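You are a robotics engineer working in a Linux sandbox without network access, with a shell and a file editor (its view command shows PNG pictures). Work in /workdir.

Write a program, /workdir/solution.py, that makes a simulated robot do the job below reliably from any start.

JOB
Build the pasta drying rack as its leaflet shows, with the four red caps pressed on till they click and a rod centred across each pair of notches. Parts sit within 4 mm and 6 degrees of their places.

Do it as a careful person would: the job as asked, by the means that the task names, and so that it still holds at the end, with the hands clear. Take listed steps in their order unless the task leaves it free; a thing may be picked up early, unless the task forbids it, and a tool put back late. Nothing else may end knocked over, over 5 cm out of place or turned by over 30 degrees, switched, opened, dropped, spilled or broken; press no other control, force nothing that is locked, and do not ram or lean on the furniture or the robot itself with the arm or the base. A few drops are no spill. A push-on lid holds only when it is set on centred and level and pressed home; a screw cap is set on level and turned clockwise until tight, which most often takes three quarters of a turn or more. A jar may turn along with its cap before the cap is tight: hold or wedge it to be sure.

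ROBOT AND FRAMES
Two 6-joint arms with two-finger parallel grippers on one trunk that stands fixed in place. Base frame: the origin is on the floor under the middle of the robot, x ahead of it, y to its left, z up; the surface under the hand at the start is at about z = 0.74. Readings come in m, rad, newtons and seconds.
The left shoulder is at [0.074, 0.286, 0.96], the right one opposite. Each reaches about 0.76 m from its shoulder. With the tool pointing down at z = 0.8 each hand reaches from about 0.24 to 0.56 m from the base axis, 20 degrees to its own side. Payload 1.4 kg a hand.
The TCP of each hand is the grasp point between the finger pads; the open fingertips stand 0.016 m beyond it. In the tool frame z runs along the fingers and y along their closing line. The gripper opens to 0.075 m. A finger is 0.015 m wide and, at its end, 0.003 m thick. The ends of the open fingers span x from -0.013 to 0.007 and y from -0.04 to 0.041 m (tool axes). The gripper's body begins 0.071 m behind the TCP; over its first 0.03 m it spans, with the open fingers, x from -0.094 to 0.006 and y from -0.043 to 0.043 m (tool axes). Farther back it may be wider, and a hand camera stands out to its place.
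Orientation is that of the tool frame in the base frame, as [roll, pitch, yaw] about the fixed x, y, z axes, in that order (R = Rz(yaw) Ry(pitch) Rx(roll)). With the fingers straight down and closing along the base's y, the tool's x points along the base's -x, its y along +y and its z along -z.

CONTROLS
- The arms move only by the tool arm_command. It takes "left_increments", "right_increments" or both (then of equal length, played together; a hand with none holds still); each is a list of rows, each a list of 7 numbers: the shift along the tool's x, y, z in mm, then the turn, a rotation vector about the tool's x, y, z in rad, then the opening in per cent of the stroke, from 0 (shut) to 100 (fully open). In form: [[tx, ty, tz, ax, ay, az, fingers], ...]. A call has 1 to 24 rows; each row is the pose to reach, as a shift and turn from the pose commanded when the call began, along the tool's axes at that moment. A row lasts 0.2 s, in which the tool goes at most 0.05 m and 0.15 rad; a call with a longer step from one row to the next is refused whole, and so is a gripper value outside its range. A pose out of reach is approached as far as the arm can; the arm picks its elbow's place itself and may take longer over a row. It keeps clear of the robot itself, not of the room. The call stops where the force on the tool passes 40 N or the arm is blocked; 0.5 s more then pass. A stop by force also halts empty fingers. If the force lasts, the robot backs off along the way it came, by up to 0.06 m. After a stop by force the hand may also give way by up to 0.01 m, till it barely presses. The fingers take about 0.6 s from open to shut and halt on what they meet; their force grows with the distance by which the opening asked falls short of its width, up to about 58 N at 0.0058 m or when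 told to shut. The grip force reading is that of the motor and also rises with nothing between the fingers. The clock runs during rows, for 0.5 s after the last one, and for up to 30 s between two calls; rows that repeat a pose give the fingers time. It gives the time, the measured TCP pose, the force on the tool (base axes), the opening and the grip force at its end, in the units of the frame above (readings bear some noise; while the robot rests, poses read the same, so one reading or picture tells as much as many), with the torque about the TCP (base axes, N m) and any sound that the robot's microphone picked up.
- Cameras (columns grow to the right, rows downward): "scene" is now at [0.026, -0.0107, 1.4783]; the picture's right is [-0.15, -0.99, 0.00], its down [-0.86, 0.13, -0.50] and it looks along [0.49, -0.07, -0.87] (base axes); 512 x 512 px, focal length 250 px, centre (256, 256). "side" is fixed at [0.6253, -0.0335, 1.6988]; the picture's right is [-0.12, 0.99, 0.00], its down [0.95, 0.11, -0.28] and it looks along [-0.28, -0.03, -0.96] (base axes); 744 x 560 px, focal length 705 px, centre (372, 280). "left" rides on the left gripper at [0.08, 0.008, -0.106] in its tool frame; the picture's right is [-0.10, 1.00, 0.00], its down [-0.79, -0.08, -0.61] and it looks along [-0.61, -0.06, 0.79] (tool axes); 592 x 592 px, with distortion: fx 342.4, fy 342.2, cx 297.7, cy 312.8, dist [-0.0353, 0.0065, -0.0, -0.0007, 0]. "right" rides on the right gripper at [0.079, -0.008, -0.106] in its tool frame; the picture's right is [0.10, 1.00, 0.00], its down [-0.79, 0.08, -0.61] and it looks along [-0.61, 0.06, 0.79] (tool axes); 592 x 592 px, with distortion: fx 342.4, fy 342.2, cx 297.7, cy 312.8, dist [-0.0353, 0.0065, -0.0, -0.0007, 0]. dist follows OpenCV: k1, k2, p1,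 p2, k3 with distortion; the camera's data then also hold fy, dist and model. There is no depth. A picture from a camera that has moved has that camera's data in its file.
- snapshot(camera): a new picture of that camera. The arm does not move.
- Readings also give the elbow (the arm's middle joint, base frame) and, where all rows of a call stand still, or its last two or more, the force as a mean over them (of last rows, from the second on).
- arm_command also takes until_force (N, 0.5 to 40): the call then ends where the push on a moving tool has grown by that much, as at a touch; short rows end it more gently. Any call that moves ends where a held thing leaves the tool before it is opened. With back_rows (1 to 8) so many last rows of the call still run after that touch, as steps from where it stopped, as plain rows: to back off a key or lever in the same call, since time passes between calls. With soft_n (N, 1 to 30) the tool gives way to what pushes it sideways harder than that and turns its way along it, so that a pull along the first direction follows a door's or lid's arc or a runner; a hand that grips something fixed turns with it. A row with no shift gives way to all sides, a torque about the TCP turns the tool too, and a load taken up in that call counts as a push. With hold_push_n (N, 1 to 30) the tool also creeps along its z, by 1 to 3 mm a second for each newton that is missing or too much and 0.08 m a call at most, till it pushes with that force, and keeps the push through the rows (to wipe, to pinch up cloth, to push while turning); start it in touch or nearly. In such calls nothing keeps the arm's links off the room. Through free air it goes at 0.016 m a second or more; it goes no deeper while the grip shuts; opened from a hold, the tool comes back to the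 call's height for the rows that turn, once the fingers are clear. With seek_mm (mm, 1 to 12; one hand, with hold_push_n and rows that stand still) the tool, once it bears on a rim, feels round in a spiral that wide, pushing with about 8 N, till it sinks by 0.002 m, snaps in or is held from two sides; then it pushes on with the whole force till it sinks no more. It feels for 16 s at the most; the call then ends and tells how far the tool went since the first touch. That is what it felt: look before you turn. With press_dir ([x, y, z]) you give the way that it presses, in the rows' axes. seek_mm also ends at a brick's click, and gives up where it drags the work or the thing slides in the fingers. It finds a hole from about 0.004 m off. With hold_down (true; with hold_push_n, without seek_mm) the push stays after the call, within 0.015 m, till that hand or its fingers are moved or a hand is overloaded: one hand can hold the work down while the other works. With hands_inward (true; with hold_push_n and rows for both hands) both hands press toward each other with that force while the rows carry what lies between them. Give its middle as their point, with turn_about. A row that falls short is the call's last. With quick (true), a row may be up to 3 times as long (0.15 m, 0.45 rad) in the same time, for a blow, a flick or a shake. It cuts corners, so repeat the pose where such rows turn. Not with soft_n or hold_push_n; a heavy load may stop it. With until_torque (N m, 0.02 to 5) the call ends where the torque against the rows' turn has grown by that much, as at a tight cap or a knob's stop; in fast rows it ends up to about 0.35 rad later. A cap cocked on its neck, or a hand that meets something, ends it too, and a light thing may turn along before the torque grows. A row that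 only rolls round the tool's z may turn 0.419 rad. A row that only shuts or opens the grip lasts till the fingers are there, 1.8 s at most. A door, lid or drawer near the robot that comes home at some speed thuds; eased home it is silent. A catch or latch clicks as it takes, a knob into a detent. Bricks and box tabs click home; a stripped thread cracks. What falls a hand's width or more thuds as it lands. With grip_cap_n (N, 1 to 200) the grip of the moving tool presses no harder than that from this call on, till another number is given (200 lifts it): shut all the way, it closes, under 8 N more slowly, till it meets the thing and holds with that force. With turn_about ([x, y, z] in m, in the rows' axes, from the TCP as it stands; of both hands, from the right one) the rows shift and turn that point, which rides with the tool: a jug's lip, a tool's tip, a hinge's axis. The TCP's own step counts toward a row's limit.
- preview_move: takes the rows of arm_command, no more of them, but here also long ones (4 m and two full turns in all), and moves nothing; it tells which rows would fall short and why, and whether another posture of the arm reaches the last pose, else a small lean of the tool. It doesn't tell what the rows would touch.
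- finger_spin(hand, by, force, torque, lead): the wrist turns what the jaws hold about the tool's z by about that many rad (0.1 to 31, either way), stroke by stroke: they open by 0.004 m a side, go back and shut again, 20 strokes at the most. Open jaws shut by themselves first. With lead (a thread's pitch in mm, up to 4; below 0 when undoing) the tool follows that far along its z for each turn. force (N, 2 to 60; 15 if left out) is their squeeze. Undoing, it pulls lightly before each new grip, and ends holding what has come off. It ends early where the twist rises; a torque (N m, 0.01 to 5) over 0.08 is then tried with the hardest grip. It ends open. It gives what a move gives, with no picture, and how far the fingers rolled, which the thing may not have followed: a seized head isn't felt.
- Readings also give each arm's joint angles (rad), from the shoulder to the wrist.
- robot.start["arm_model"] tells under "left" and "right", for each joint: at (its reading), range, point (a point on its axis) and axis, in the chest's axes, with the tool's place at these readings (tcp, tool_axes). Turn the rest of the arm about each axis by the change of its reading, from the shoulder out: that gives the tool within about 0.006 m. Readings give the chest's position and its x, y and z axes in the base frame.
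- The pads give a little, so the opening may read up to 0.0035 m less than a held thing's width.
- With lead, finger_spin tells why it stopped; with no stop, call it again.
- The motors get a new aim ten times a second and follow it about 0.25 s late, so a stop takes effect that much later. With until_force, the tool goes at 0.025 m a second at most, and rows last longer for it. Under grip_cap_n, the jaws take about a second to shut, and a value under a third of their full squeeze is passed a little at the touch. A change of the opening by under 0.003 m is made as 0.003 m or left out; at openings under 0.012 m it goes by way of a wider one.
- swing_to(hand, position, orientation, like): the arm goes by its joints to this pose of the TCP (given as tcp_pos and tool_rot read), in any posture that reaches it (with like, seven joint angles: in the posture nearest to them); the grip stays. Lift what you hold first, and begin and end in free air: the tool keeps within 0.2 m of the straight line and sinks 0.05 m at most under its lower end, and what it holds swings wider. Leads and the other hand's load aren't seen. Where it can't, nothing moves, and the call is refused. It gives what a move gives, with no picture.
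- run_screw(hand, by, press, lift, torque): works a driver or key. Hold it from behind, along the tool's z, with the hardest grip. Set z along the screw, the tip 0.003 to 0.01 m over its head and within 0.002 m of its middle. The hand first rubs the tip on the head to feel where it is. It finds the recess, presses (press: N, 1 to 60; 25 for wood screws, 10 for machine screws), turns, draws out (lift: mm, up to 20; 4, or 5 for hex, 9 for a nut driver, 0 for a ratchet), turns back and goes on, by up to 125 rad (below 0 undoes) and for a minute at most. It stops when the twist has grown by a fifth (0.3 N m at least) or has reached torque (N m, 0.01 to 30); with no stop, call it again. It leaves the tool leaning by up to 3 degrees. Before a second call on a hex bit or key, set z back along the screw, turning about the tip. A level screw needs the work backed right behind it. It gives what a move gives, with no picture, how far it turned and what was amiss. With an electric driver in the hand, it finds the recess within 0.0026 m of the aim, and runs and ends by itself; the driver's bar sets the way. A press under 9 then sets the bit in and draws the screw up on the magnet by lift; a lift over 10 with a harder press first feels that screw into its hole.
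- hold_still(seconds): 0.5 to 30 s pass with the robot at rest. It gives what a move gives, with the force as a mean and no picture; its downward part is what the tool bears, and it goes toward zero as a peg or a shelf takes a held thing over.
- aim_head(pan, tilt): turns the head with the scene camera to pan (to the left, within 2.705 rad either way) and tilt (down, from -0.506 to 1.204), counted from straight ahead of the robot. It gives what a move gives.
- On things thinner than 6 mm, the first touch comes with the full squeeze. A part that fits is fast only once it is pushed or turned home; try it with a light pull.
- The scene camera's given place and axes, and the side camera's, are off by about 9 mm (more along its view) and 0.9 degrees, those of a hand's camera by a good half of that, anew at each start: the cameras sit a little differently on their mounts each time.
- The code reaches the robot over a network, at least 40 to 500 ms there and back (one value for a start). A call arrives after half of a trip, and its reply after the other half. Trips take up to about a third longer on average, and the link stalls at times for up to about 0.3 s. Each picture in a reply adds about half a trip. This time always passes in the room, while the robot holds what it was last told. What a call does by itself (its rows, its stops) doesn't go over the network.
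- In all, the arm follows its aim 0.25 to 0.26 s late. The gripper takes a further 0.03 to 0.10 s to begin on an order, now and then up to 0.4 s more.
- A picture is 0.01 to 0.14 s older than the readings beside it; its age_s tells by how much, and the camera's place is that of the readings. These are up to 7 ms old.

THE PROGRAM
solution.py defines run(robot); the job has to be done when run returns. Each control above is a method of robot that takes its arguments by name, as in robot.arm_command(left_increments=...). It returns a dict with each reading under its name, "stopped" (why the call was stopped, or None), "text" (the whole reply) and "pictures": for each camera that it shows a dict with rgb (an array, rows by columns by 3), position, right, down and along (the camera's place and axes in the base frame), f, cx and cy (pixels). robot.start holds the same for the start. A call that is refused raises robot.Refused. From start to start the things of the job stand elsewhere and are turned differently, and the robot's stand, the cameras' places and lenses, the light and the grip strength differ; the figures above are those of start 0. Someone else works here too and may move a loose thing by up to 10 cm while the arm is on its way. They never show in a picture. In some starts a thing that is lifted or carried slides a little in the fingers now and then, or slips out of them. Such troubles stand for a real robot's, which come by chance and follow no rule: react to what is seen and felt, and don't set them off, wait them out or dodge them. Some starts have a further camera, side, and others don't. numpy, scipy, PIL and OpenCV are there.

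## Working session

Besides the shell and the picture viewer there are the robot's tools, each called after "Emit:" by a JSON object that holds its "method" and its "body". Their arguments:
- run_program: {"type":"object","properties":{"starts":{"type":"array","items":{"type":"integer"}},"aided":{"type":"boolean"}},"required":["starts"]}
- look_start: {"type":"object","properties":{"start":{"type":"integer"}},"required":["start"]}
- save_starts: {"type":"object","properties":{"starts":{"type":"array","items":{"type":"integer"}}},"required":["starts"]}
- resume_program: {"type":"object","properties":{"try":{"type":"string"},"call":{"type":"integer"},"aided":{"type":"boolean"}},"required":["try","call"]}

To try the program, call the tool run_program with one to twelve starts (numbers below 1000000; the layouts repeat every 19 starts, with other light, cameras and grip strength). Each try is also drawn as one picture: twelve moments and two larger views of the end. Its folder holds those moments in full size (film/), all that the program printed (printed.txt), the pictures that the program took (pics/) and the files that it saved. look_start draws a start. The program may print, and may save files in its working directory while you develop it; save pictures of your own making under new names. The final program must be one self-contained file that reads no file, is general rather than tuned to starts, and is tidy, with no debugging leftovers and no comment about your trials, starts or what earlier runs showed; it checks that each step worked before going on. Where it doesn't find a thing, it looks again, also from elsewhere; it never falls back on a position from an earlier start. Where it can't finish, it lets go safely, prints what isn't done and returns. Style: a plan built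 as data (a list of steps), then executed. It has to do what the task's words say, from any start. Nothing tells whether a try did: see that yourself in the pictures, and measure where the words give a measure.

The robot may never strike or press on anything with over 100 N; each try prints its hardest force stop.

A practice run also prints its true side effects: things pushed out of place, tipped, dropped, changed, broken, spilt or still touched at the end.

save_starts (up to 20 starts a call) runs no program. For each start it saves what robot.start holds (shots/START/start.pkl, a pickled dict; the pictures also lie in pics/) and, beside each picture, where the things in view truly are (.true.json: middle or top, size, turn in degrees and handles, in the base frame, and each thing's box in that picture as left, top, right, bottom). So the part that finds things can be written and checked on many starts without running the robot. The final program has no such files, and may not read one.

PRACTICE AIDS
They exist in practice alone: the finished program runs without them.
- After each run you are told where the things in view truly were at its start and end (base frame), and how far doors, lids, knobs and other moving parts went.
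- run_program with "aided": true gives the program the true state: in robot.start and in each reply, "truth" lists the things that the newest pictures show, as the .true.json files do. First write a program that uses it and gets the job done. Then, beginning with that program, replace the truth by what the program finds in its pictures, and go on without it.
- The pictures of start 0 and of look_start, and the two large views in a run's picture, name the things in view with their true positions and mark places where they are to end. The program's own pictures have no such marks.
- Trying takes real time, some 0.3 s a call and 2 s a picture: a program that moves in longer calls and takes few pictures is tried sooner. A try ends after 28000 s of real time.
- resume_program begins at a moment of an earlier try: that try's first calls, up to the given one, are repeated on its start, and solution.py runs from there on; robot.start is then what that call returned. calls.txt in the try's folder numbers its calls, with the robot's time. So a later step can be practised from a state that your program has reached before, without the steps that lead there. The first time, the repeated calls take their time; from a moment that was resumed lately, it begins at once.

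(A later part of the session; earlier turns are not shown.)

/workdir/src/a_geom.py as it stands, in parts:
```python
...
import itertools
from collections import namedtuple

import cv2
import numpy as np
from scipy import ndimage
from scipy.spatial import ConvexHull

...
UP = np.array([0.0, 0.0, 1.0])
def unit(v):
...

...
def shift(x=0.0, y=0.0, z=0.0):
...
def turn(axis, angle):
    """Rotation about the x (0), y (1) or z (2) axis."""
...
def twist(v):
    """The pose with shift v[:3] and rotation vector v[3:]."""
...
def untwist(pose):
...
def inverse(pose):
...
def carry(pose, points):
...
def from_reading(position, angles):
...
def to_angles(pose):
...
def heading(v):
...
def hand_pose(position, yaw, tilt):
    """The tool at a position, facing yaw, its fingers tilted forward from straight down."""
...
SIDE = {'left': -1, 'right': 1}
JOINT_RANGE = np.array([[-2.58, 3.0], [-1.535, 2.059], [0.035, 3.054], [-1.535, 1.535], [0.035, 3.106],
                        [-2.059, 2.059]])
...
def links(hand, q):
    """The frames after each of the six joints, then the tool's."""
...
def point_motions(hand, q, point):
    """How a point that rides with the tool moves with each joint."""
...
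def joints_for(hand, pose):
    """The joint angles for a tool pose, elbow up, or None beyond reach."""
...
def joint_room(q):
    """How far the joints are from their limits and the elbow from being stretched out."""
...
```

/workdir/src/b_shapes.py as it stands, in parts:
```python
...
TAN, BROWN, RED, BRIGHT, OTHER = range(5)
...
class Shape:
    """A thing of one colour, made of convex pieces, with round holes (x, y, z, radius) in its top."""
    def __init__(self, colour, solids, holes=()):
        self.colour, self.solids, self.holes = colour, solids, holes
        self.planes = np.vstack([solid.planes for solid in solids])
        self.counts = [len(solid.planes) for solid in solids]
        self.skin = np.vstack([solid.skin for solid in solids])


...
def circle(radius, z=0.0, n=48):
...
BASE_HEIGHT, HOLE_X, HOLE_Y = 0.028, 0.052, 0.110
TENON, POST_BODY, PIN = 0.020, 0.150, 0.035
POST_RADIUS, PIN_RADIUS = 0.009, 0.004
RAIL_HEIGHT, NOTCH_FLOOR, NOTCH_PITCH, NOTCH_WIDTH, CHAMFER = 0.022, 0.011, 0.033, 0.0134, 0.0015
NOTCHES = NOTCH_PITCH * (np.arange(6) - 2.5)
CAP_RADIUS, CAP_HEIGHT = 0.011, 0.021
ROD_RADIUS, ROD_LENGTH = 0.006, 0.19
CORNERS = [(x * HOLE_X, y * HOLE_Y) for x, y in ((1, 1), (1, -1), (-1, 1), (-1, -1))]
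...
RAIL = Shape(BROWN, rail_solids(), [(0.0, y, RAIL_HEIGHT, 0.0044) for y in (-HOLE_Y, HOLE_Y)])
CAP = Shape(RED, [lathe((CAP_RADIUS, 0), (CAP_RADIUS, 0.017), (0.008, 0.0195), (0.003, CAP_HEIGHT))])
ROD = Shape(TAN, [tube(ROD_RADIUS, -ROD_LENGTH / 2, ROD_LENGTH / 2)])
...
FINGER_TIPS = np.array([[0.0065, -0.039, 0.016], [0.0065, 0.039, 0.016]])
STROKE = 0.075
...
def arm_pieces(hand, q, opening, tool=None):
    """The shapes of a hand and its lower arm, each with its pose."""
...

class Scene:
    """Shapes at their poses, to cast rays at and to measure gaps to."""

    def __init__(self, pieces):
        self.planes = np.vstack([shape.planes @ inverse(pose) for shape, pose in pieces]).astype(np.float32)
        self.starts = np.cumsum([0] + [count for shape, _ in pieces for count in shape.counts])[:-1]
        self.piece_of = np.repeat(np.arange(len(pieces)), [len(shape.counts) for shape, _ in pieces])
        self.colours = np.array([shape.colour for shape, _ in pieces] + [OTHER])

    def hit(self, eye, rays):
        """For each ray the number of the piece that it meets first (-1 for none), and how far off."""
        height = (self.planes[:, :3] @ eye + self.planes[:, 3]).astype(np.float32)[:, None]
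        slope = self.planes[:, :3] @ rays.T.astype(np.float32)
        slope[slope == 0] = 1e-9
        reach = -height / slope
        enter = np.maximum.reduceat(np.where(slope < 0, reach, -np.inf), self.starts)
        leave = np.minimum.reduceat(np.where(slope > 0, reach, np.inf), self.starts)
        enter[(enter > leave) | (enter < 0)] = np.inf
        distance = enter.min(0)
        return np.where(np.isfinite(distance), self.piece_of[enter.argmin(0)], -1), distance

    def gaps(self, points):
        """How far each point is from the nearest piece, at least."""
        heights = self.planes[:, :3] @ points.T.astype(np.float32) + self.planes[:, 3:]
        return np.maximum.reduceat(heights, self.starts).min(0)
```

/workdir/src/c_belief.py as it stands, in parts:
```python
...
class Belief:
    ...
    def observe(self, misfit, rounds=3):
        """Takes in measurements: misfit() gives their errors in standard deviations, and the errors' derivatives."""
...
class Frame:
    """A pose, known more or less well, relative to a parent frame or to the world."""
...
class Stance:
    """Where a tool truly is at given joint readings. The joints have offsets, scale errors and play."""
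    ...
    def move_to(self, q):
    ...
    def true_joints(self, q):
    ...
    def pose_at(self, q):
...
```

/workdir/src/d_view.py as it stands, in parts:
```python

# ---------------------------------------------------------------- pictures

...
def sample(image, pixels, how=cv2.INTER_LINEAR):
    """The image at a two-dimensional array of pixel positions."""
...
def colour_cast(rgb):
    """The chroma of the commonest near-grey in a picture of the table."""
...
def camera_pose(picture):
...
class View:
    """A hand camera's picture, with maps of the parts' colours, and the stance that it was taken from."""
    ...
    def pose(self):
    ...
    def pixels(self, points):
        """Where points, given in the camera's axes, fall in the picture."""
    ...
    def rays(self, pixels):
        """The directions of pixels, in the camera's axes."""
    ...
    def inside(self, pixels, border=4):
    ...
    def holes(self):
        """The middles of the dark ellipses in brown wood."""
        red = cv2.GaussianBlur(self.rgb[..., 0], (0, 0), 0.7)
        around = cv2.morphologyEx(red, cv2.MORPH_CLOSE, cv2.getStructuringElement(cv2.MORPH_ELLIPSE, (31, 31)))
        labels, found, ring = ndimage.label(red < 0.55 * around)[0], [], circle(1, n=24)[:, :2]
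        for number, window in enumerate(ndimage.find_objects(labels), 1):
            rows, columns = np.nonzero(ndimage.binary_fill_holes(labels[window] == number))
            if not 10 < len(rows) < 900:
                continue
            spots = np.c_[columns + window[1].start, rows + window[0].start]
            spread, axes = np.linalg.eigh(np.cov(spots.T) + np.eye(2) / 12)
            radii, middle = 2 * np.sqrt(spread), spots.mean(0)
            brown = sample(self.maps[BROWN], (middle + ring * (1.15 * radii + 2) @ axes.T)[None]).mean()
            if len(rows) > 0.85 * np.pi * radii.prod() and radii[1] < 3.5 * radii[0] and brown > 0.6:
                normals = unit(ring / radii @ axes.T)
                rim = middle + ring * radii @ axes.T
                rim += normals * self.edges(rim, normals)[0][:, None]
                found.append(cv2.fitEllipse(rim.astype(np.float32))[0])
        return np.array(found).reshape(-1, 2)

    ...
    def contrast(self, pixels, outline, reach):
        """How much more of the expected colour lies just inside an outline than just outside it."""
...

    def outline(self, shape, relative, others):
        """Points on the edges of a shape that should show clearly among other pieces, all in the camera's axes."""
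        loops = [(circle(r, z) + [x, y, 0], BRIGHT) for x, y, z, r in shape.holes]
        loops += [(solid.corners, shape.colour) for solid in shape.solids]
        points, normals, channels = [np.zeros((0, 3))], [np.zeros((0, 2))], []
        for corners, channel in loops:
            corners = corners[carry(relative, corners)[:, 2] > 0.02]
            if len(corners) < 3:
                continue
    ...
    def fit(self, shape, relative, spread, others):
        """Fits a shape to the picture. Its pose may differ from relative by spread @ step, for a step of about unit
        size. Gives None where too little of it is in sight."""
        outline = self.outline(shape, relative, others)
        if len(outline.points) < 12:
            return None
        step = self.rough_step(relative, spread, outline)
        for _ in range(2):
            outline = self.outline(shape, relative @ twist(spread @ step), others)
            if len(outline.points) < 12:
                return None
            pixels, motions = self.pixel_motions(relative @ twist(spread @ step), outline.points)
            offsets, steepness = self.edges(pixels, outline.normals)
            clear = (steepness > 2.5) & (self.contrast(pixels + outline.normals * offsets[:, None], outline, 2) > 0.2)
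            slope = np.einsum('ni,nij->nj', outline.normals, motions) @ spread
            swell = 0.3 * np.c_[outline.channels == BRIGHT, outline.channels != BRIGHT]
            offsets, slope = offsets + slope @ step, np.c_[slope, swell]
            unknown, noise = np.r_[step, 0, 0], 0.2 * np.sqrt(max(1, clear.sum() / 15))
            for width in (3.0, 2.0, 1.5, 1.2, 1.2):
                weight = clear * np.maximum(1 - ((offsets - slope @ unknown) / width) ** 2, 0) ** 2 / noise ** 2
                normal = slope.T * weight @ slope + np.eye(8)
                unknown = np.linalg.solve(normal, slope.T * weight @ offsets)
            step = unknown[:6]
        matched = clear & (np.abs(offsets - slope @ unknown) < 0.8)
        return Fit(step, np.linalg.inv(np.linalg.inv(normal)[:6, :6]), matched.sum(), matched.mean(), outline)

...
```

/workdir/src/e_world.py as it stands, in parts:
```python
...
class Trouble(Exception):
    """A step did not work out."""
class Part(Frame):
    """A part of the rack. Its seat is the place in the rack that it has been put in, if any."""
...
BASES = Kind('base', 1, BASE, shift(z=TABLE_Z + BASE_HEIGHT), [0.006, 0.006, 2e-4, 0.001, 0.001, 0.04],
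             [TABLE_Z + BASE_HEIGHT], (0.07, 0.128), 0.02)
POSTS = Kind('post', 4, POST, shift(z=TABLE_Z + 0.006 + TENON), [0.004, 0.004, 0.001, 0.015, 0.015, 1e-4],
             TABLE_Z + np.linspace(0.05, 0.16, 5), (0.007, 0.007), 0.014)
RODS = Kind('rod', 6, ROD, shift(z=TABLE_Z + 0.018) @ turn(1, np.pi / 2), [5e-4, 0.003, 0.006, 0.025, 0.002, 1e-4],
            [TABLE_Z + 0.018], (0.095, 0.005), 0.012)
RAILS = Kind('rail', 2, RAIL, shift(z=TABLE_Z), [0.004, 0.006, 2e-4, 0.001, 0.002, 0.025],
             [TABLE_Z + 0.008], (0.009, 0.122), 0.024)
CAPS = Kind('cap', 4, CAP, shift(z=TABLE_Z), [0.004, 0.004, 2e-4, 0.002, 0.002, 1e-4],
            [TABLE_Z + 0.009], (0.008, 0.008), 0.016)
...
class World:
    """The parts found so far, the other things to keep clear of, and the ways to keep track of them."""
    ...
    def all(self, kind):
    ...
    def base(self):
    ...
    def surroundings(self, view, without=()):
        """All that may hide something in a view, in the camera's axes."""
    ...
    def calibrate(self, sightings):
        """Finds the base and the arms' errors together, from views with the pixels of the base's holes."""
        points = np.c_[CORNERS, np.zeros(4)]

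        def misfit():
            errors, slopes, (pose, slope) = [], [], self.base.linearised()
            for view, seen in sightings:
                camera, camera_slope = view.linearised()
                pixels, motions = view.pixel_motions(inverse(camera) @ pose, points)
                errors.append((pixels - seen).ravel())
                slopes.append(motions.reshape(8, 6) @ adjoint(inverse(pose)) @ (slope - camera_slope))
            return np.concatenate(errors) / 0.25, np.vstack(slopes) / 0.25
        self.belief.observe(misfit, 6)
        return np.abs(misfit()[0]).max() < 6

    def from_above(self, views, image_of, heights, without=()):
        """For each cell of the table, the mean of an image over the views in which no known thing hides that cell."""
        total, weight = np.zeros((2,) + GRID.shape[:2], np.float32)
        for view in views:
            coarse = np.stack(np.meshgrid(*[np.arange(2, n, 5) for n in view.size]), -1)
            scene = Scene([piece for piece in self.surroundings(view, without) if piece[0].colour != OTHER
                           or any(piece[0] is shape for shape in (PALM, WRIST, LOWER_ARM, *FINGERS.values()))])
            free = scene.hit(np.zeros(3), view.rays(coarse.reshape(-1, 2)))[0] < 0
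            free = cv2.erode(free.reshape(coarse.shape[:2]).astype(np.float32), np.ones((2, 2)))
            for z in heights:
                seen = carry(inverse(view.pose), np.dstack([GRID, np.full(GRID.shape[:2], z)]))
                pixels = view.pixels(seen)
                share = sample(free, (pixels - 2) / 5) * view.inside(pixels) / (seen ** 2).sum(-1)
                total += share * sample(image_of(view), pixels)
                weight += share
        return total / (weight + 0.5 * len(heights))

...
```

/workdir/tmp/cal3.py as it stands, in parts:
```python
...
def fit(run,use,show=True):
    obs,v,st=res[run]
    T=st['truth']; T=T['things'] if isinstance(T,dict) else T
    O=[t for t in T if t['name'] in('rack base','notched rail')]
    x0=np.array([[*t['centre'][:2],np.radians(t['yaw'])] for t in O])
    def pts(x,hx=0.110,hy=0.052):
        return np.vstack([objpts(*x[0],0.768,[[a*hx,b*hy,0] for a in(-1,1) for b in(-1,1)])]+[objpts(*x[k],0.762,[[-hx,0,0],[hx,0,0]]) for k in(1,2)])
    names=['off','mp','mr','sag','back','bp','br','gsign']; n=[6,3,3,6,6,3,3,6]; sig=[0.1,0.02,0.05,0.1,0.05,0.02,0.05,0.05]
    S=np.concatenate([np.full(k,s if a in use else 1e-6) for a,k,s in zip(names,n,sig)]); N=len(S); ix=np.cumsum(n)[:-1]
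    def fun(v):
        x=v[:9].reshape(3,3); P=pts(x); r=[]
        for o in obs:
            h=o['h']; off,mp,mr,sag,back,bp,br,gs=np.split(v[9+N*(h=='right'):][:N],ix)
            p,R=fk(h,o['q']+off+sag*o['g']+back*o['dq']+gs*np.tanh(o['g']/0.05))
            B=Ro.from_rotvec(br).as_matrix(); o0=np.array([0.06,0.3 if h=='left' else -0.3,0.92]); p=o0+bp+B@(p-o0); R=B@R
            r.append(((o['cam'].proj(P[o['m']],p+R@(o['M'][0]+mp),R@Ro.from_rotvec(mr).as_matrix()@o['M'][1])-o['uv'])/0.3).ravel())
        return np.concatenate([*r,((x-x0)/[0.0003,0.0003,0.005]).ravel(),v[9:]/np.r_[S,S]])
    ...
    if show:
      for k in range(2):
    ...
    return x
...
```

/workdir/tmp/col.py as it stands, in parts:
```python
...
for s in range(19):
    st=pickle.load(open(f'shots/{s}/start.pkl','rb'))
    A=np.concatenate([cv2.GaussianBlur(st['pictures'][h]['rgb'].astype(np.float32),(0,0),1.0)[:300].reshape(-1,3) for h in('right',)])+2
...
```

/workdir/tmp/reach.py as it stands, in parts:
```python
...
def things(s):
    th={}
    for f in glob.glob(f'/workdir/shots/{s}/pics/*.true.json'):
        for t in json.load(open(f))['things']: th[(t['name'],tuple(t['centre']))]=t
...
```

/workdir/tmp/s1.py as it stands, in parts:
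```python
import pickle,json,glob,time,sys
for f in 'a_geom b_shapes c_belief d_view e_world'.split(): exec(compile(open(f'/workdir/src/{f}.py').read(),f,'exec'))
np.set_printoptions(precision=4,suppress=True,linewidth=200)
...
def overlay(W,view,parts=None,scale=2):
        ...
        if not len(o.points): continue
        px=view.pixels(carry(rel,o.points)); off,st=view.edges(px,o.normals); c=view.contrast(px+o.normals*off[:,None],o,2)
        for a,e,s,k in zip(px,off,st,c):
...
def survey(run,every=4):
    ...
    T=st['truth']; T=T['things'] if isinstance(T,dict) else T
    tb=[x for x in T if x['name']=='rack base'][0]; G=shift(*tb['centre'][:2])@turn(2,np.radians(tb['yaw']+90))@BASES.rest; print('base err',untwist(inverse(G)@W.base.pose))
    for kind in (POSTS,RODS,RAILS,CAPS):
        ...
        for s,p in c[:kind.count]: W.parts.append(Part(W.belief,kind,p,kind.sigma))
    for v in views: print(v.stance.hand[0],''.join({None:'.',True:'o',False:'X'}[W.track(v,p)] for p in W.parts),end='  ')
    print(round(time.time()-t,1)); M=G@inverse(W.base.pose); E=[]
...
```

```bash
cd /workdir; python3 - <<'E'
s=open('src/d_view.py').read()
s=s.replace('''            brown = sample(self.maps[BROWN], (middle + ring * (1.15 * radii + 2) @ axes.T)[None]).mean()
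            if len(rows) > 0.85 * np.pi * radii.prod() and radii[1] < 3.5 * radii[0] and brown > 0.6:
''','''            wood = middle + ring * (1.15 * radii + 2) @ axes.T
            if (len(rows) > 0.85 * np.pi * radii.prod() and radii[1] < 3.5 * radii[0] and self.inside(wood, 0).all()
                    and np.mean(sample(self.maps[BROWN], wood[None]) > 0.3) > 0.85):
''')
s=s.replace('''            clear = (steepness > 2.5) & (self.contrast(pixels + outline.normals * offsets[:, None], outline, 2) > 0.2)
''','''            clear = (steepness > 2.5) & self.parts_colours(pixels + outline.normals * offsets[:, None], outline)
''')
s=s.replace('''    def outline(self, shape''','''    def parts_colours(self, pixels, outline):
        """Whether the colour changes across an outline as it should. Brown wood may be black in the shade."""
        shade = -self.contrast(pixels, outline._replace(channels=BRIGHT), 2) * (outline.channels == BROWN)
        return (self.contrast(pixels, outline, 2) > 0.2) | (shade > 0.6)

    def outline(self, shape''')
open('src/d_view.py','w').write(s)
s=open('src/e_world.py').read()
s=s.replace('''        points = np.c_[CORNERS, np.zeros(4)]

        def misfit():''','''        points, trust = np.c_[CORNERS, np.zeros(4)], iter([1e3, 1e3, 20, 5, 2, 1, 1, 1])

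        def misfit():''')
s=s.replace('''            return np.concatenate(errors) / 0.25, np.vstack(slopes) / 0.25
        self.belief.observe(misfit, 6)
        return np.abs(misfit()[0]).max() < 6
''','''            errors = np.concatenate(errors)
            noise = 0.25 * np.hypot(1, errors / next(trust))
            return errors / noise, np.vstack(slopes) / noise[:, None]
        self.belief.observe(misfit, 7)
        return np.mean(np.abs(misfit()[0]) < 2.5) > 0.9
''')
s=s.replace('''    def from_above(''','''    def add_stand(self):
        """Notes the block that the posts stand in."""
        feet = np.array([post.pose[:3, 3] for post in self.all(POSTS) if not post.seat])
        row = np.linalg.svd(feet - feet.mean(0))[2][0]
        along = (feet - feet.mean(0)) @ row
        block = box((along.min() - 0.03, along.max() + 0.03), (-0.022, 0.022), (TABLE_Z - POSTS.rest[2, 3], 0), 0.1)
        self.fixtures.append((Shape(OTHER, [block]), shift(*feet.mean(0)) @ turn(2, heading(row))))

    def from_above(''')
open('src/e_world.py','w').write(s)
s=open('tmp/s1.py').read()
s=s.replace("c=view.contrast(px+o.normals*off[:,None],o,2)","c=view.parts_colours(px+o.normals*off[:,None],o)").replace("    for v in views: print(v.stance","    W.add_stand()\n    for v in views: print(v.stance")
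open('tmp/s1.py','w').write(s)
E
cat > tmp/z.py <<'E'
def zoom(W,v,part,point,half=0.016,S=360,marks=True):
    rel=inverse(v.pose)@part.pose; c=v.pixels(carry(rel,point)); r=half*342/np.linalg.norm(carry(rel,point))*np.hypot(1,np.linalg.norm((c-v.centre)/342)); k=S/2/r
    M=np.array([[k,0,S/2-k*c[0]],[0,k,S/2-k*c[1]]]); im=cv2.warpAffine((255*(v.rgb[...,::-1]/255)**0.55).astype('uint8'),M,(S,S),flags=cv2.INTER_CUBIC)
    o=v.outline(part.shape,rel,W.surroundings(v,[part]))
    if marks:
      for a in v.pixels(carry(rel,o.points)): cv2.circle(im,tuple(((M@np.r_[a,1])*16).astype(int)),20,(0,255,0),-1,cv2.LINE_AA,4)
    return im
def best(W,views,parts,point,n,side=1.0):
    c=[]
    for v in views:
        for p in parts:
            rel=inverse(v.pose)@p.pose; X=carry(rel,point); px=v.pixels(X); d=np.linalg.norm(X)
            if X[2]>0 and v.inside(px,25) and Scene([(p.shape,rel)]+W.surroundings(v,[p])).hit(np.zeros(3),unit(X)[None])[0][0]==0:
                c.append((np.linalg.norm(np.cross(unit(X),rel[:3,2]))**side/d,v,p))
    c.sort(key=lambda t:-t[0]); return [zoom(W,v,p,point) for _,v,p in c[:n]]
E
cat > tmp/t.py <<'E'
exec(open('/workdir/tmp/s1.py').read().split("if __name__")[0]); exec(open('/workdir/tmp/z.py').read())
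import io,contextlib
with contextlib.redirect_stdout(io.StringIO()): W,views=survey('004_start3',1)
print([p.pose[:3,3] for p in W.all(POSTS)+W.all(CAPS)])
caps=[p for p in W.all(CAPS) if p.pose[1,3]<0.1]
rows=[best(W,views,W.all(POSTS),[0,0,0.18],2)+best(W,views,W.all(POSTS),[0,0,0.148],2)+best(W,views,W.all(POSTS),[0,0,0.008],1,3),best(W,views,caps,[0,0,0.01],2)+best(W,views,caps,[0,0,0.01],2,4)+best(W,views,[p for p in W.all(CAPS) if p not in caps],[0,0,0.01],1)]
cv2.imwrite('tmp/m.png',np.vstack([np.hstack((r+r)[:5]) for r in rows]))
E
python3 tmp/t.py
```

```text
[array([ 0.4022, -0.2266,  0.7664]), array([ 0.4541, -0.2302,  0.7664]), array([ 0.5582, -0.2375,  0.7662]), array([ 0.506 , -0.2338,  0.7665]), array([0.3985, 0.3354, 0.7399]), array([ 0.3233, -0.2262,  0.7403]), array([ 0.6084, -0.06  ,  0.7405]), array([ 0.4033, -0.3158,  0.74  ])]
```

View /workdir/tmp/m.png

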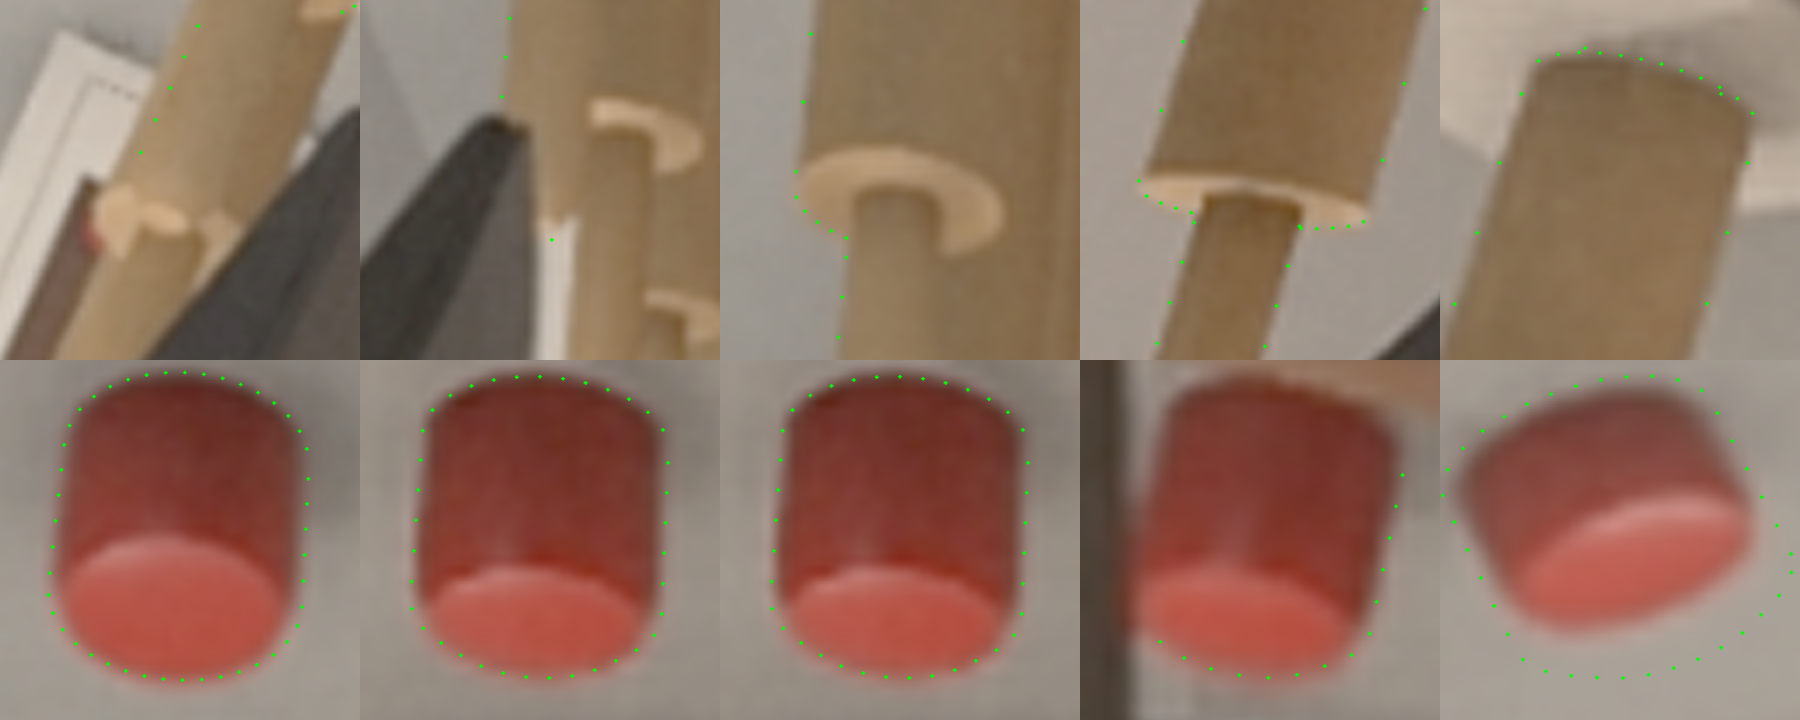

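```bash
cd /workdir; python3 - <<'E'
s=open('src/b_shapes.py').read()
s=s.replace("(CAP_RADIUS, 0.017), (0.008, 0.0195), (0.003, CAP_HEIGHT))","(CAP_RADIUS, CAP_HEIGHT - 0.002), (0.0093, CAP_HEIGHT))").replace("0.011, 0.021\n","0.011, 0.0206\n")
s=s.replace('''        self.skin = np.vstack([solid.skin for solid in solids])
''','''        self.starts = np.cumsum([0] + self.counts[:-1])
        self.skin = np.vstack([solid.skin for solid in solids])
''')
a=s.index('class Scene:')
s=s[:a]+'''class Scene:
    """Shapes at their poses, to cast rays at and to measure gaps to."""

    def __init__(self, pieces):
        self.pieces = pieces
        self.colours = np.array([shape.colour for shape, _ in pieces] + [OTHER])

    @cached_property
    def boxes(self):
        skins = [carry(pose, shape.skin) for shape, pose in self.pieces]
        return np.array([skin.min(0) for skin in skins]), np.array([skin.max(0) for skin in skins])

    def hit(self, rays):
        """For each ray from the origin the number of the piece that it meets first (-1 for none), and how far off."""
        first, distance = np.full(len(rays), -1), np.full(len(rays), np.inf)
        for number, (shape, pose) in enumerate(self.pieces):
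            planes = (shape.planes @ inverse(pose)).astype(np.float32)
            slope = planes[:, :3] @ rays.T.astype(np.float32) + 1e-12
            reach = -planes[:, 3:] / slope
            enter = np.maximum.reduceat(np.where(slope < 0, reach, -np.inf), shape.starts)
            leave = np.minimum.reduceat(np.where(slope > 0, reach, np.inf), shape.starts)
            enter = np.where((enter < leave) & (enter > 0), enter, np.inf).min(0)
            first, distance = np.where(enter < distance, number, first), np.minimum(enter, distance)
        return first, distance

    def gap(self, points, enough=0.03):
        """The least distance of the points from the pieces, if it is less than enough."""
        lows, highs = self.boxes
        for k in np.nonzero((lows < points.max(0) + enough).all(1) & (highs > points.min(0) - enough).all(1))[0]:
            reach = max(enough, 0.0)
            near = points[((points > lows[k] - reach) & (points < highs[k] + reach)).all(1)]
            if len(near):
                shape, pose = self.pieces[k]
                planes = shape.planes @ inverse(pose)
                enough = min(enough, np.maximum.reduceat(planes[:, :3] @ near.T + planes[:, 3:], shape.starts).min())
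        return enough

'''
s=s.replace("        self.counts = [len(solid.planes) for solid in solids]\n","").replace("np.cumsum([0] + self.counts[:-1])","np.cumsum([0] + [len(solid.planes) for solid in solids[:-1]])")
open('src/b_shapes.py','w').write(s)
s=open('src/a_geom.py').read()
s=s.replace("from collections import namedtuple\n","from collections import namedtuple\nfrom functools import cached_property\n").replace("from scipy.spatial import","from scipy.sparse.csgraph import dijkstra\nfrom scipy.spatial import")
open('src/a_geom.py','w').write(s)
for f in ['src/d_view.py','src/e_world.py','tmp/z.py']:
    s=open(f).read().replace("hit(np.zeros(3), ","hit(").replace("hit(np.zeros(3),","hit("); open(f,'w').write(s)
E
cat > src/f_arm.py <<'E'

# ---------------------------------------------------------------- moving an arm

STIFFNESS = np.array([80.0, 80.0, 80.0, 10.0, 10.0, 10.0])
FRICTION_LAG = np.array([0.005, 0.016, 0.011, 0.009, 0.010, 0.008])
JOINT_LEVERS = np.array([0.45, 0.45, 0.35, 0.3, 0.25, 0.12])
TRAVEL_GAP = 0.022


def joint_distance(a, b):
    return np.linalg.norm((a - b) * JOINT_LEVERS, axis=-1)


class Arm:
    """An arm with its camera. Its aim is the joint vector last commanded, which the soft joints trail."""

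    def __init__(self, robot, world, hand):
        self.robot, self.world, self.hand = robot, world, hand
        self.aim = self.read_joints(robot.start)
        self.stance = Stance(world.belief, hand, self.aim)
        self.to_camera = inverse(links(hand, self.aim)[-1]) @ camera_pose(robot.start['pictures'][hand])
        self.mount = Frame(world.belief, None, self.to_camera, [0.004, 0.004, 0.008, 0.008, 0.008, 0.008])
        self.lags = np.array([-FRICTION_LAG, FRICTION_LAG])
        self.opening = self.grip = STROKE
        self.load = self.cast = None
        self.heard, self.resting = '', False

    @property
    def q(self):
        return self.stance.q

    @property
    def pose(self):
        return self.stance.pose

    def linearised(self):
        return self.stance.linearised()

    def read_joints(self, reply):
        q = joints_for(self.hand, from_reading(reply[f'{self.hand}_tcp_pos'], reply[f'{self.hand}_tool_rot']))
        return np.delete(reply[f'{self.hand}_joint angles'], 2) if q is None else q

    def take_reading(self, reply):
        self.stance.move_to(self.read_joints(reply))
        self.opening, self.resting = reply[f'{self.hand}_opening'], False
        self.heard += reply['text']

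    def picture(self, keep=False):
        """A new view. One to keep has a stance of its own, so that it stays true when the arm moves on."""
        picture = self.robot.snapshot(camera=self.hand)['pictures'][self.hand]
        self.cast = self.cast or colour_cast(picture['rgb'])
        q = joints_for(self.hand, camera_pose(picture) @ inverse(self.to_camera))
        self.stance.move_to(self.q if q is None else q)
        stance = Stance(self.world.belief, self.hand, self.q, self.stance.errors) if keep else self.stance
        return View(picture, self.cast, stance, self.mount, self.opening)

    # ------------------------------------------------------------ commands

    def swing(self, q):
        """Goes to joint angles whatever was commanded before."""
        pose = links(self.hand, q)[-1]
        self.take_reading(self.robot.swing_to(hand=self.hand, position=pose[:3, 3].tolist(),
                                              orientation=[float(a) for a in to_angles(pose)]))
        self.aim = q

    def command(self, aims):
        """Plays joint aims, a row each, with more rows between those too far apart for one."""
        rows, last = [], self.aim
        for aim in aims:
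            aim = np.clip(aim, *(JOINT_RANGE + [0.01, -0.01]).T)
            aim[2] = max(aim[2], 0.4)
            step = untwist(inverse(links(self.hand, last)[-1]) @ links(self.hand, aim)[-1])
            count = int(max(np.linalg.norm(step[:3]) / 0.04, np.linalg.norm(step[3:]) / 0.12)) + 1
            rows += list(np.linspace(last, aim, count + 1)[1:])
            last = aim
        for first in range(0, len(rows), 24):
            batch, start = rows[first:first + 24], inverse(links(self.hand, self.aim)[-1])
            steps = [untwist(start @ links(self.hand, q)[-1]) * np.repeat([1000, 1], 3) for q in batch]
            reply = self.robot.arm_command(**{f'{self.hand}_increments': [
                step.tolist() + [100 * self.grip / STROKE] for step in steps]})
            self.take_reading(reply)
            self.aim = batch[-1]
            if reply['stopped']:
                self.swing(self.q)
                raise Trouble(f'the {self.hand} arm was stopped: {reply["stopped"]}')

    def set_grip(self, width):
        self.grip = min(width, STROKE)
        self.command([self.aim] * 3)

    def follow(self, path, pace, learn=False):
        """Moves through joint vectors, pace metres a row, leading each joint by what friction holds it back."""
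        aims, last, lead = [], self.q, self.aim - self.q
        for q in path:
            moving, way = np.abs(q - last) > 0.003, (q > last).astype(int)
            lead = np.where(moving, self.lags[way, np.arange(6)], lead)
            aims += list(np.linspace(last, q, int(joint_distance(q, last) / pace) + 2) + lead)
            last = q
        self.command(aims)
        if learn:
            lag = np.clip(self.aim - self.q, lead - 0.015, lead + 0.015)
            self.lags[way[moving], np.nonzero(moving)[0]] += 0.6 * (lag - lead)[moving]

    def readings_for(self, pose):
        q = self.stance.readings_for(pose)
        if joint_room(q) < -0.02:
            raise Trouble(f'the {self.hand} arm does not reach there')
        return q

    def line_to(self, pose):
        """Joint vectors along the straight way to a pose."""
        start = self.pose
        step = untwist(inverse(start) @ pose)
        count = int(np.linalg.norm(step[:3]) / 0.02) + 1
        return [self.readings_for(start @ twist(step * k / count)) for k in range(1, count + 1)]

    def glide(self, pose, pace=0.012):
        self.follow(self.line_to(pose), pace)

    def alight(self, pose):
        """Comes to a nearby pose from a little above, always in the same way, so that friction acts the same."""
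        q = self.readings_for(pose)
        down = self.readings_for(shift(z=-0.005) @ pose) - q
        back = down + np.where(down < -0.0015, -1, 1) * np.array([0.004, 0.004, 0.004, 0.005, 0.008, 0.008])
        self.follow([q - back, q], 0.008, learn=True)

    def yield_to(self, force, point):
        """How far the aim must lie beyond the joints for the tool to press down on a point with this force."""
        read = carry(links(self.hand, self.q)[-1] @ inverse(self.pose), point)
        down = links(self.hand, self.q)[-1][:3, :3] @ self.pose[:3, :3].T @ -UP
        return point_motions(self.hand, self.q, read).T @ down * force / STIFFNESS

    def relax(self):
        """Takes all push off, without moving."""
        self.command(np.linspace(self.aim, self.q, int(joint_distance(self.aim, self.q) / 0.02) + 3)[1:])

    # ------------------------------------------------------------ keeping clear

    def obstacles(self, without=()):
        pieces = self.world.pieces([self.load, *without])
        for other in self.world.arms.values():
            if other is not self and other.resting:
                pieces += arm_pieces(other.hand, other.q, other.opening)
        return Scene(pieces)

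    def gap(self, scene, q, opening, load=None):
        """How clear of a scene the arm is at these readings, with a load (a shape and its pose in the hand)."""
        tool = self.stance.pose_at(q)
        pieces = arm_pieces(self.hand, self.stance.true_joints(q), opening, tool)
        pieces += [(load[0], tool @ load[1])] if load else []
        return scene.gap(np.vstack([carry(pose, shape.skin) for shape, pose in pieces]))

    def find_path(self, goal):
        """Joint vectors that lead clear of everything to the goal, from a road map that is checked as it is needed."""
        scene, load = self.obstacles(), self.load and (self.load.shape, self.load.local)
        opening, random = max(self.opening, self.grip), np.random.default_rng(0)
        ends = np.array([self.q, goal])
        end_gaps = np.array([self.gap(scene, q, opening, load) for q in ends])

        def clear(q, margin):
            needed = min(margin, *(end_gaps - 0.002 + 0.12 * joint_distance(q, ends)))
            return self.gap(scene, q, opening, load) > needed

        def passable(a, b, margin):
            between = np.linspace(a, b, int(joint_distance(a, b) / 0.015) + 3)[1:-1]
            return all(clear(q, margin) for q in random.permutation(between))

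        for count, margin in ((0, TRAVEL_GAP), (40, TRAVEL_GAP), (120, TRAVEL_GAP * 0.7)):
            nodes = list(ends)
            for _ in range(20 * count):
                share, wander = np.clip(random.uniform(-0.3, 1.3), 0, 1), random.uniform(0.2, 1)
                pose = links(self.hand, ends[0] + share * (ends[1] - ends[0]))[-1]
                pose = shift(*wander * random.normal([0, 0, 0.08], [0.08, 0.08, 0.06])) @ pose
                q = joints_for(self.hand, pose @ twist(np.r_[0, 0, 0, wander * random.normal(0, 0.2, 3)]))
                if len(nodes) < count and joint_room(q) > 0.05 and clear(q, margin):
                    nodes.append(q)
            nodes, checked = np.array(nodes), set()
            costs = joint_distance(nodes[:, None], nodes) + 0.03
            for _ in range(4 * count + 1):
                before, route = dijkstra(costs, indices=1, return_predecessors=True)[1], [0]
                while before[route[-1]] >= 0:
                    route.append(before[route[-1]])
                if len(route) == 1:
                    break
                for a, b in zip(route, route[1:]):
                    if (a, b) not in checked and not passable(nodes[a], nodes[b], margin):
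                        costs[a, b] = costs[b, a] = 0
                        break
                    checked.add((a, b))
                else:
                    return list(nodes[route[1:]])
        raise Trouble(f'the {self.hand} arm finds no clear way')

    def travel(self, goal):
        """Goes to joint readings through free air, once the other arm is out of the way."""
        for other in self.world.arms.values():
            if other is not self:
                other.rest()
        self.go(goal)

    def go(self, goal):
        for q in self.find_path(goal):
            self.follow([q], 0.025 if self.load else 0.04)
            if joint_distance(self.aim, self.q) > 0.035:
                self.swing(self.q)
                raise Trouble(f'the {self.hand} arm fell short of its way')

    def rest(self):
        if not self.resting:
            side = SIDE[self.hand]
            self.go(joints_for(self.hand, hand_pose((0.24, -0.44 * side, 1.04), -0.65 * side, 0.2)))
            self.resting = True

E
cat > src/g_grasp.py <<'E'

# ---------------------------------------------------------------- choosing a grasp

# How a kind of part is handled: the width between the fingers and the opening to come with; its grips (the tool's
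# pose in the part's axes) and the turns about its z that leave it the same; how far above the grasp the hand waits,
# clear of all, and how far it aims from; how deep the part sinks into its seat, and the points that must meet the
# seat; how it may slide in the fingers.
Handling = namedtuple('Handling', 'width opening grips spins wait aim depth keys slide')
TILTS = np.radians(np.arange(0, 53, 4))
ALL_ROUND = np.radians(np.arange(0, 360, 10))


def fingers_down_to(height, tilt, x=0.0):
    """The tilted tool whose lowest fingertip corner is at a height, with the middle of the pads' ends over x."""
    pose = hand_pose((0, 0, 0), 0, tilt)
    return shift(x - carry(pose, [-0.003, 0, 0.008])[0], 0, height - carry(pose, FINGER_TIPS[0])[2]) @ pose


HANDLING = {
    'post': Handling(2 * POST_RADIUS, 0.036,
                     [fingers_down_to(POST_BODY - drop, tilt) for tilt in TILTS for drop in (0.028, 0.036)],
                     ALL_ROUND, 0.075, 0.012, TENON, [[0, 0, -TENON], [0, 0, 0.02]],
                     [0.003, 0.003, 0.005, 0.05, 0.05, 1e-4]),
    'rail': Handling(NOTCH_PITCH - NOTCH_WIDTH, 0.027, [fingers_down_to(NOTCH_FLOOR + 0.001, tilt) for tilt in TILTS],
                     [0.0], 0.045, 0.014, PIN, [[0, -HOLE_Y, 0], [0, HOLE_Y, 0]],
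                     [0.003, 0.001, 0.003, 0.02, 0.08, 0.02]),
    'cap': Handling(2 * CAP_RADIUS, 0.04, [fingers_down_to(0.004, tilt) for tilt in TILTS],
                    ALL_ROUND, 0.05, 0.012, PIN - RAIL_HEIGHT, [[0, 0, 0], [0, 0, 0.01]],
                    [0.002, 0.002, 0.002, 0.06, 0.06, 1e-4]),
    'rod': Handling(2 * ROD_RADIUS, 0.022,
                    [turn(1, -np.pi / 2) @ fingers_down_to(-0.009, tilt, x) for tilt in TILTS for x in (-0.02, -0.079)],
                    ALL_ROUND, 0.045, 0.018, RAIL_HEIGHT - NOTCH_FLOOR, [[0, 0, -HOLE_X], [0, 0, HOLE_X]],
                    [0.003, 0.001, 0.005, 0.02, 0.06, 1e-4]),
}
Choice = namedtuple('Choice', 'score arm part grip spin')


def best_spin(arm, scene, pose, grip, handling, rise):
    """The score and turn with which the hand best holds a part at a pose and also rises from there, or None."""
    options = []
    for spin in handling.spins:
        tool = pose @ turn(2, spin) @ grip
        if tool[2, 2] > -0.5 or joints_for(arm.hand, tool) is None:
            continue
        low, high = (arm.stance.readings_for(shift(z=z) @ tool) for z in (0, rise))
        room = min(joint_room(low), joint_room(high))
        if room > 0.03:
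            strain = 0.4 * (1 + tool[2, 2]) + 0.8 * tool[2, 1] ** 2 + 0.04 * low[5] ** 2
            options.append((-np.exp(-room / 0.12) - strain, spin, low, high))
    best = None
    for score, spin, low, high in sorted(options, key=lambda option: -option[0]):
        if best and best[0] >= score:
            break
        gap = min(arm.gap(scene, q, handling.opening) for q in (low, (low + high) / 2, high))
        if gap > 0 and (not best or score - np.exp(-gap / 0.004) > best[0]):
            best = score - np.exp(-gap / 0.004), spin
    return best


def choose_grasp(world, parts, seats):
    """The best arm, part and grip to take one of the parts and set it at one of the poses, or None."""
    handling, best = HANDLING[parts[0].kind.name], None
    for arm in world.arms.values():
        scene = Scene(world.pieces(parts[0].kind is not POSTS and () or ()))
        for grip in handling.grips:
            there = [best_spin(arm, scene, seat, grip, handling, handling.depth + 0.02) for seat in seats]
            there = max((option[0] for option in there if option), default=None)
            for part in parts if there is not None else ():
                if best and best.score >= there:
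                    break
                here = best_spin(arm, scene, part.pose, grip, handling, handling.wait)
                if here and (not best or there + here[0] > best.score):
                    best = Choice(there + here[0], arm, part, grip, here[1])
    return best

E
sed -i 's/Scene(world.pieces(parts\[0\].kind is not POSTS and () or ()))/Scene(world.pieces())/' src/g_grasp.py
cat > tmp/p1.py <<'E'
import pickle,json,glob,time,sys
for f in 'a_geom b_shapes c_belief d_view e_world f_arm g_grasp'.split(): exec(compile(open(f'/workdir/src/{f}.py').read(),f,'exec'))
class R: pass
def build(s):
    r=R(); r.start=pickle.load(open(f'shots/{s}/start.pkl','rb')); W=World()
    for h in SIDE: W.arms[h]=Arm(r,W,h)
    T={}
    for f in glob.glob(f'shots/{s}/pics/*.true.json'):
        for t in json.load(open(f))['things']: T[(t['name'],tuple(t['centre']))]=t
    for name,kind in (('rack base',BASES),('rack post',POSTS),('drying rod',RODS),('notched rail',RAILS),('post cap',CAPS)):
        for t in T.values():
            if t['name']==name: W.parts.append(Part(W.belief,kind,shift(*t['centre'][:2])@turn(2,np.radians((t['yaw']+180)%180-90))@kind.rest,kind.sigma))
    W.add_stand(); return W
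for s in map(int,sys.argv[1:]):
    W=build(s); B=W.base.pose; t=time.time(); out=[]
    seats={POSTS.name:[B@shift(*c) for c in CORNERS],RAILS.name:[B@shift(x,0,POST_BODY) for x in(HOLE_X,-HOLE_X)],CAPS.name:[B@shift(*c,POST_BODY+RAIL_HEIGHT) for c in CORNERS],RODS.name:[B@shift(0,y,POST_BODY+NOTCH_FLOOR+ROD_RADIUS)@turn(1,np.pi/2) for y in NOTCHES]}
    for kind in (POSTS,RAILS,CAPS,RODS):
        out.append('|')
        for seat in seats[kind.name]:
            free=[p for p in W.all(kind) if not p.seat]
            if not free: continue
            c=choose_grasp(W,free,[seat]); p=c.part if c else free[0]
            if c:
                T=p.pose@turn(2,c.spin)@c.grip; out.append('%s%d%s:%.1f'%(c.arm.hand[0],round(np.degrees(np.arccos(-(kind.rest@c.grip)[2,2]))),'e' if kind is RODS and c.grip[2,3]<-0.05 else '',-c.score))
            else: out.append('NONE')
            p.put(None,seat,kind.sigma); p.seat=1
    print(s,*out,'%.0fs'%(time.time()-t),flush=True)
E
(python3 tmp/p1.py 0 1 2 3 4 5 6 7 8 > tmp/o1.txt &  python3 tmp/p1.py 9 10 11 12 13 14 15 16 17 18 > tmp/o2.txt; wait); cat tmp/o1.txt tmp/o2.txt
```

```text
0 | r40:0.4 r20:0.2 r28:0.2 r24:0.2 | r36:1.1 r24:1.0 | l44:0.5 r28:0.6 l48:0.5 | r24e:0.6 r24e:0.6 r28e:0.6 l28e:0.6 l24e:0.6 l32e:0.6 20s
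1 | r44:0.4 r28:0.3 r32:0.3 r32:0.3 | r44:1.2 r28:1.0 | l52:0.7 r44:0.6 r44:0.6 | r20e:0.6 r28e:0.6 r28e:0.6 r28e:0.6 r32e:0.7 l28e:0.7 15s
2 | r40:0.4 r28:0.2 r32:0.3 r36:0.3 | r40:1.1 r24:1.0 | l48:0.6 r32:0.5 r44:0.6 | r20e:0.6 r32e:0.6 l36e:0.7 l32e:0.6 l28e:0.6 l32e:0.6 19s
3 | r48:0.5 r24:0.2 r36:0.3 r32:0.3 | r48:1.2 r32:1.1 | l52:0.7 r32:0.5 r40:0.6 | l36e:0.6 l36e:0.6 l32e:0.6 l28e:0.5 l28e:0.5 l32e:0.6 18s
4 | r40:0.4 r24:0.2 r28:0.2 r28:0.3 | r36:1.1 r24:1.0 | l44:0.6 r32:0.5 r32:0.5 | r36e:0.6 r36e:0.6 l36e:0.6 l32e:0.6 l32e:0.6 l40e:0.6 21s
5 | r44:0.4 r24:0.2 r36:0.3 r28:0.2 | r44:1.2 r28:1.1 | l48:0.6 r32:0.5 r44:0.5 | r36e:0.6 l32e:0.6 l32e:0.6 l28e:0.6 l28e:0.5 l32e:0.6 17s
6 | r40:0.4 r24:0.2 r28:0.2 r28:0.3 | r36:1.1 r24:1.0 | r52:0.6 r32:0.5 r36:0.5 | r20e:0.6 r24e:0.6 r28e:0.7 l32e:0.7 l28e:0.6 l32e:0.6 18s
7 | r32:0.3 r16:0.2 r20:0.2 r16:0.2 | r28:1.0 r20:1.0 | r44:0.5 r16:0.5 r28:0.4 | r28e:0.6 r24e:0.6 r28e:0.6 r28e:0.6 l28e:0.6 l8:0.6 23s
8 | r40:0.4 r32:0.3 r28:0.3 r36:0.3 | r40:1.1 r20:1.0 | r48:0.7 r36:0.7 r32:0.5 | r24e:0.5 r28e:0.5 r28e:0.6 r28e:0.6 r32e:0.6 r36e:0.6 17s
9 | r44:0.4 r24:0.2 r32:0.3 r32:0.3 | r40:1.2 r24:1.0 | r52:0.7 r32:0.5 r40:0.5 | l36e:0.7 l32e:0.6 l32e:0.6 l28e:0.6 l28e:0.5 l32e:0.5 18s
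10 | r40:0.4 r24:0.2 r28:0.3 r28:0.2 | r40:1.1 r24:1.0 | l36:0.5 r24:0.5 l44:0.6 | r36e:0.6 l28e:0.6 l24e:0.6 l24e:0.6 l8:0.5 l8:0.6 21s
11 | r40:0.4 r24:0.2 r28:0.2 r20:0.2 | r40:1.1 r24:1.0 | l48:0.6 r32:0.5 r36:0.5 | r36e:0.6 r28e:0.6 l36e:0.6 l32e:0.6 l32e:0.6 l32e:0.6 19s
12 | r40:0.4 r20:0.2 r28:0.2 r28:0.2 | r36:1.1 r24:1.0 | l36:0.5 r28:0.6 r32:1.1 | r24e:0.6 r24e:0.6 l12:0.7 l8:0.6 l16:0.6 l8:0.6 20s
13 | r44:0.4 r28:0.2 r32:0.3 r28:0.2 | r40:1.1 r24:1.0 | r52:0.7 r32:0.5 r44:0.5 | r32e:0.6 r28e:0.6 r36e:0.6 l36e:0.6 l32e:0.6 l32e:0.6 16s
14 | r44:0.4 r28:0.2 r32:0.3 r28:0.3 | r44:1.2 r24:1.0 | l44:0.5 r32:0.5 r44:0.5 | l36e:0.7 l32e:0.6 l32e:0.6 l28e:0.6 l24e:0.5 l36e:0.6 19s
15 | r40:0.4 r24:0.2 r28:0.3 r32:0.3 | r40:1.1 r24:1.0 | r48:0.7 r32:0.6 r32:1.8 | r28e:0.6 r28e:0.6 r32e:0.6 l32e:0.6 l32e:0.6 l32e:0.6 18s
16 | r36:0.3 r24:0.2 r24:0.2 r28:0.3 | r32:1.1 r20:0.9 | r44:0.7 r32:0.6 r24:0.9 | r16:0.5 r24e:0.5 r20e:0.6 r28e:0.6 r24e:0.6 r32e:0.6 17s
17 | r44:0.4 r28:0.3 r28:0.3 r28:0.2 | r44:1.2 r24:1.0 | r48:0.8 r32:0.6 r40:0.5 | r28e:0.6 r28e:0.6 r32e:0.6 l32e:0.6 l32e:0.6 l32e:0.6 18s
18 | r44:0.4 r32:0.3 r32:0.3 r24:0.2 | r44:1.2 r28:1.0 | l52:0.7 r36:0.7 NONE | r36e:0.6 r36e:0.7 l40e:0.7 l36e:0.6 l32e:0.6 l36e:0.6 16s
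```

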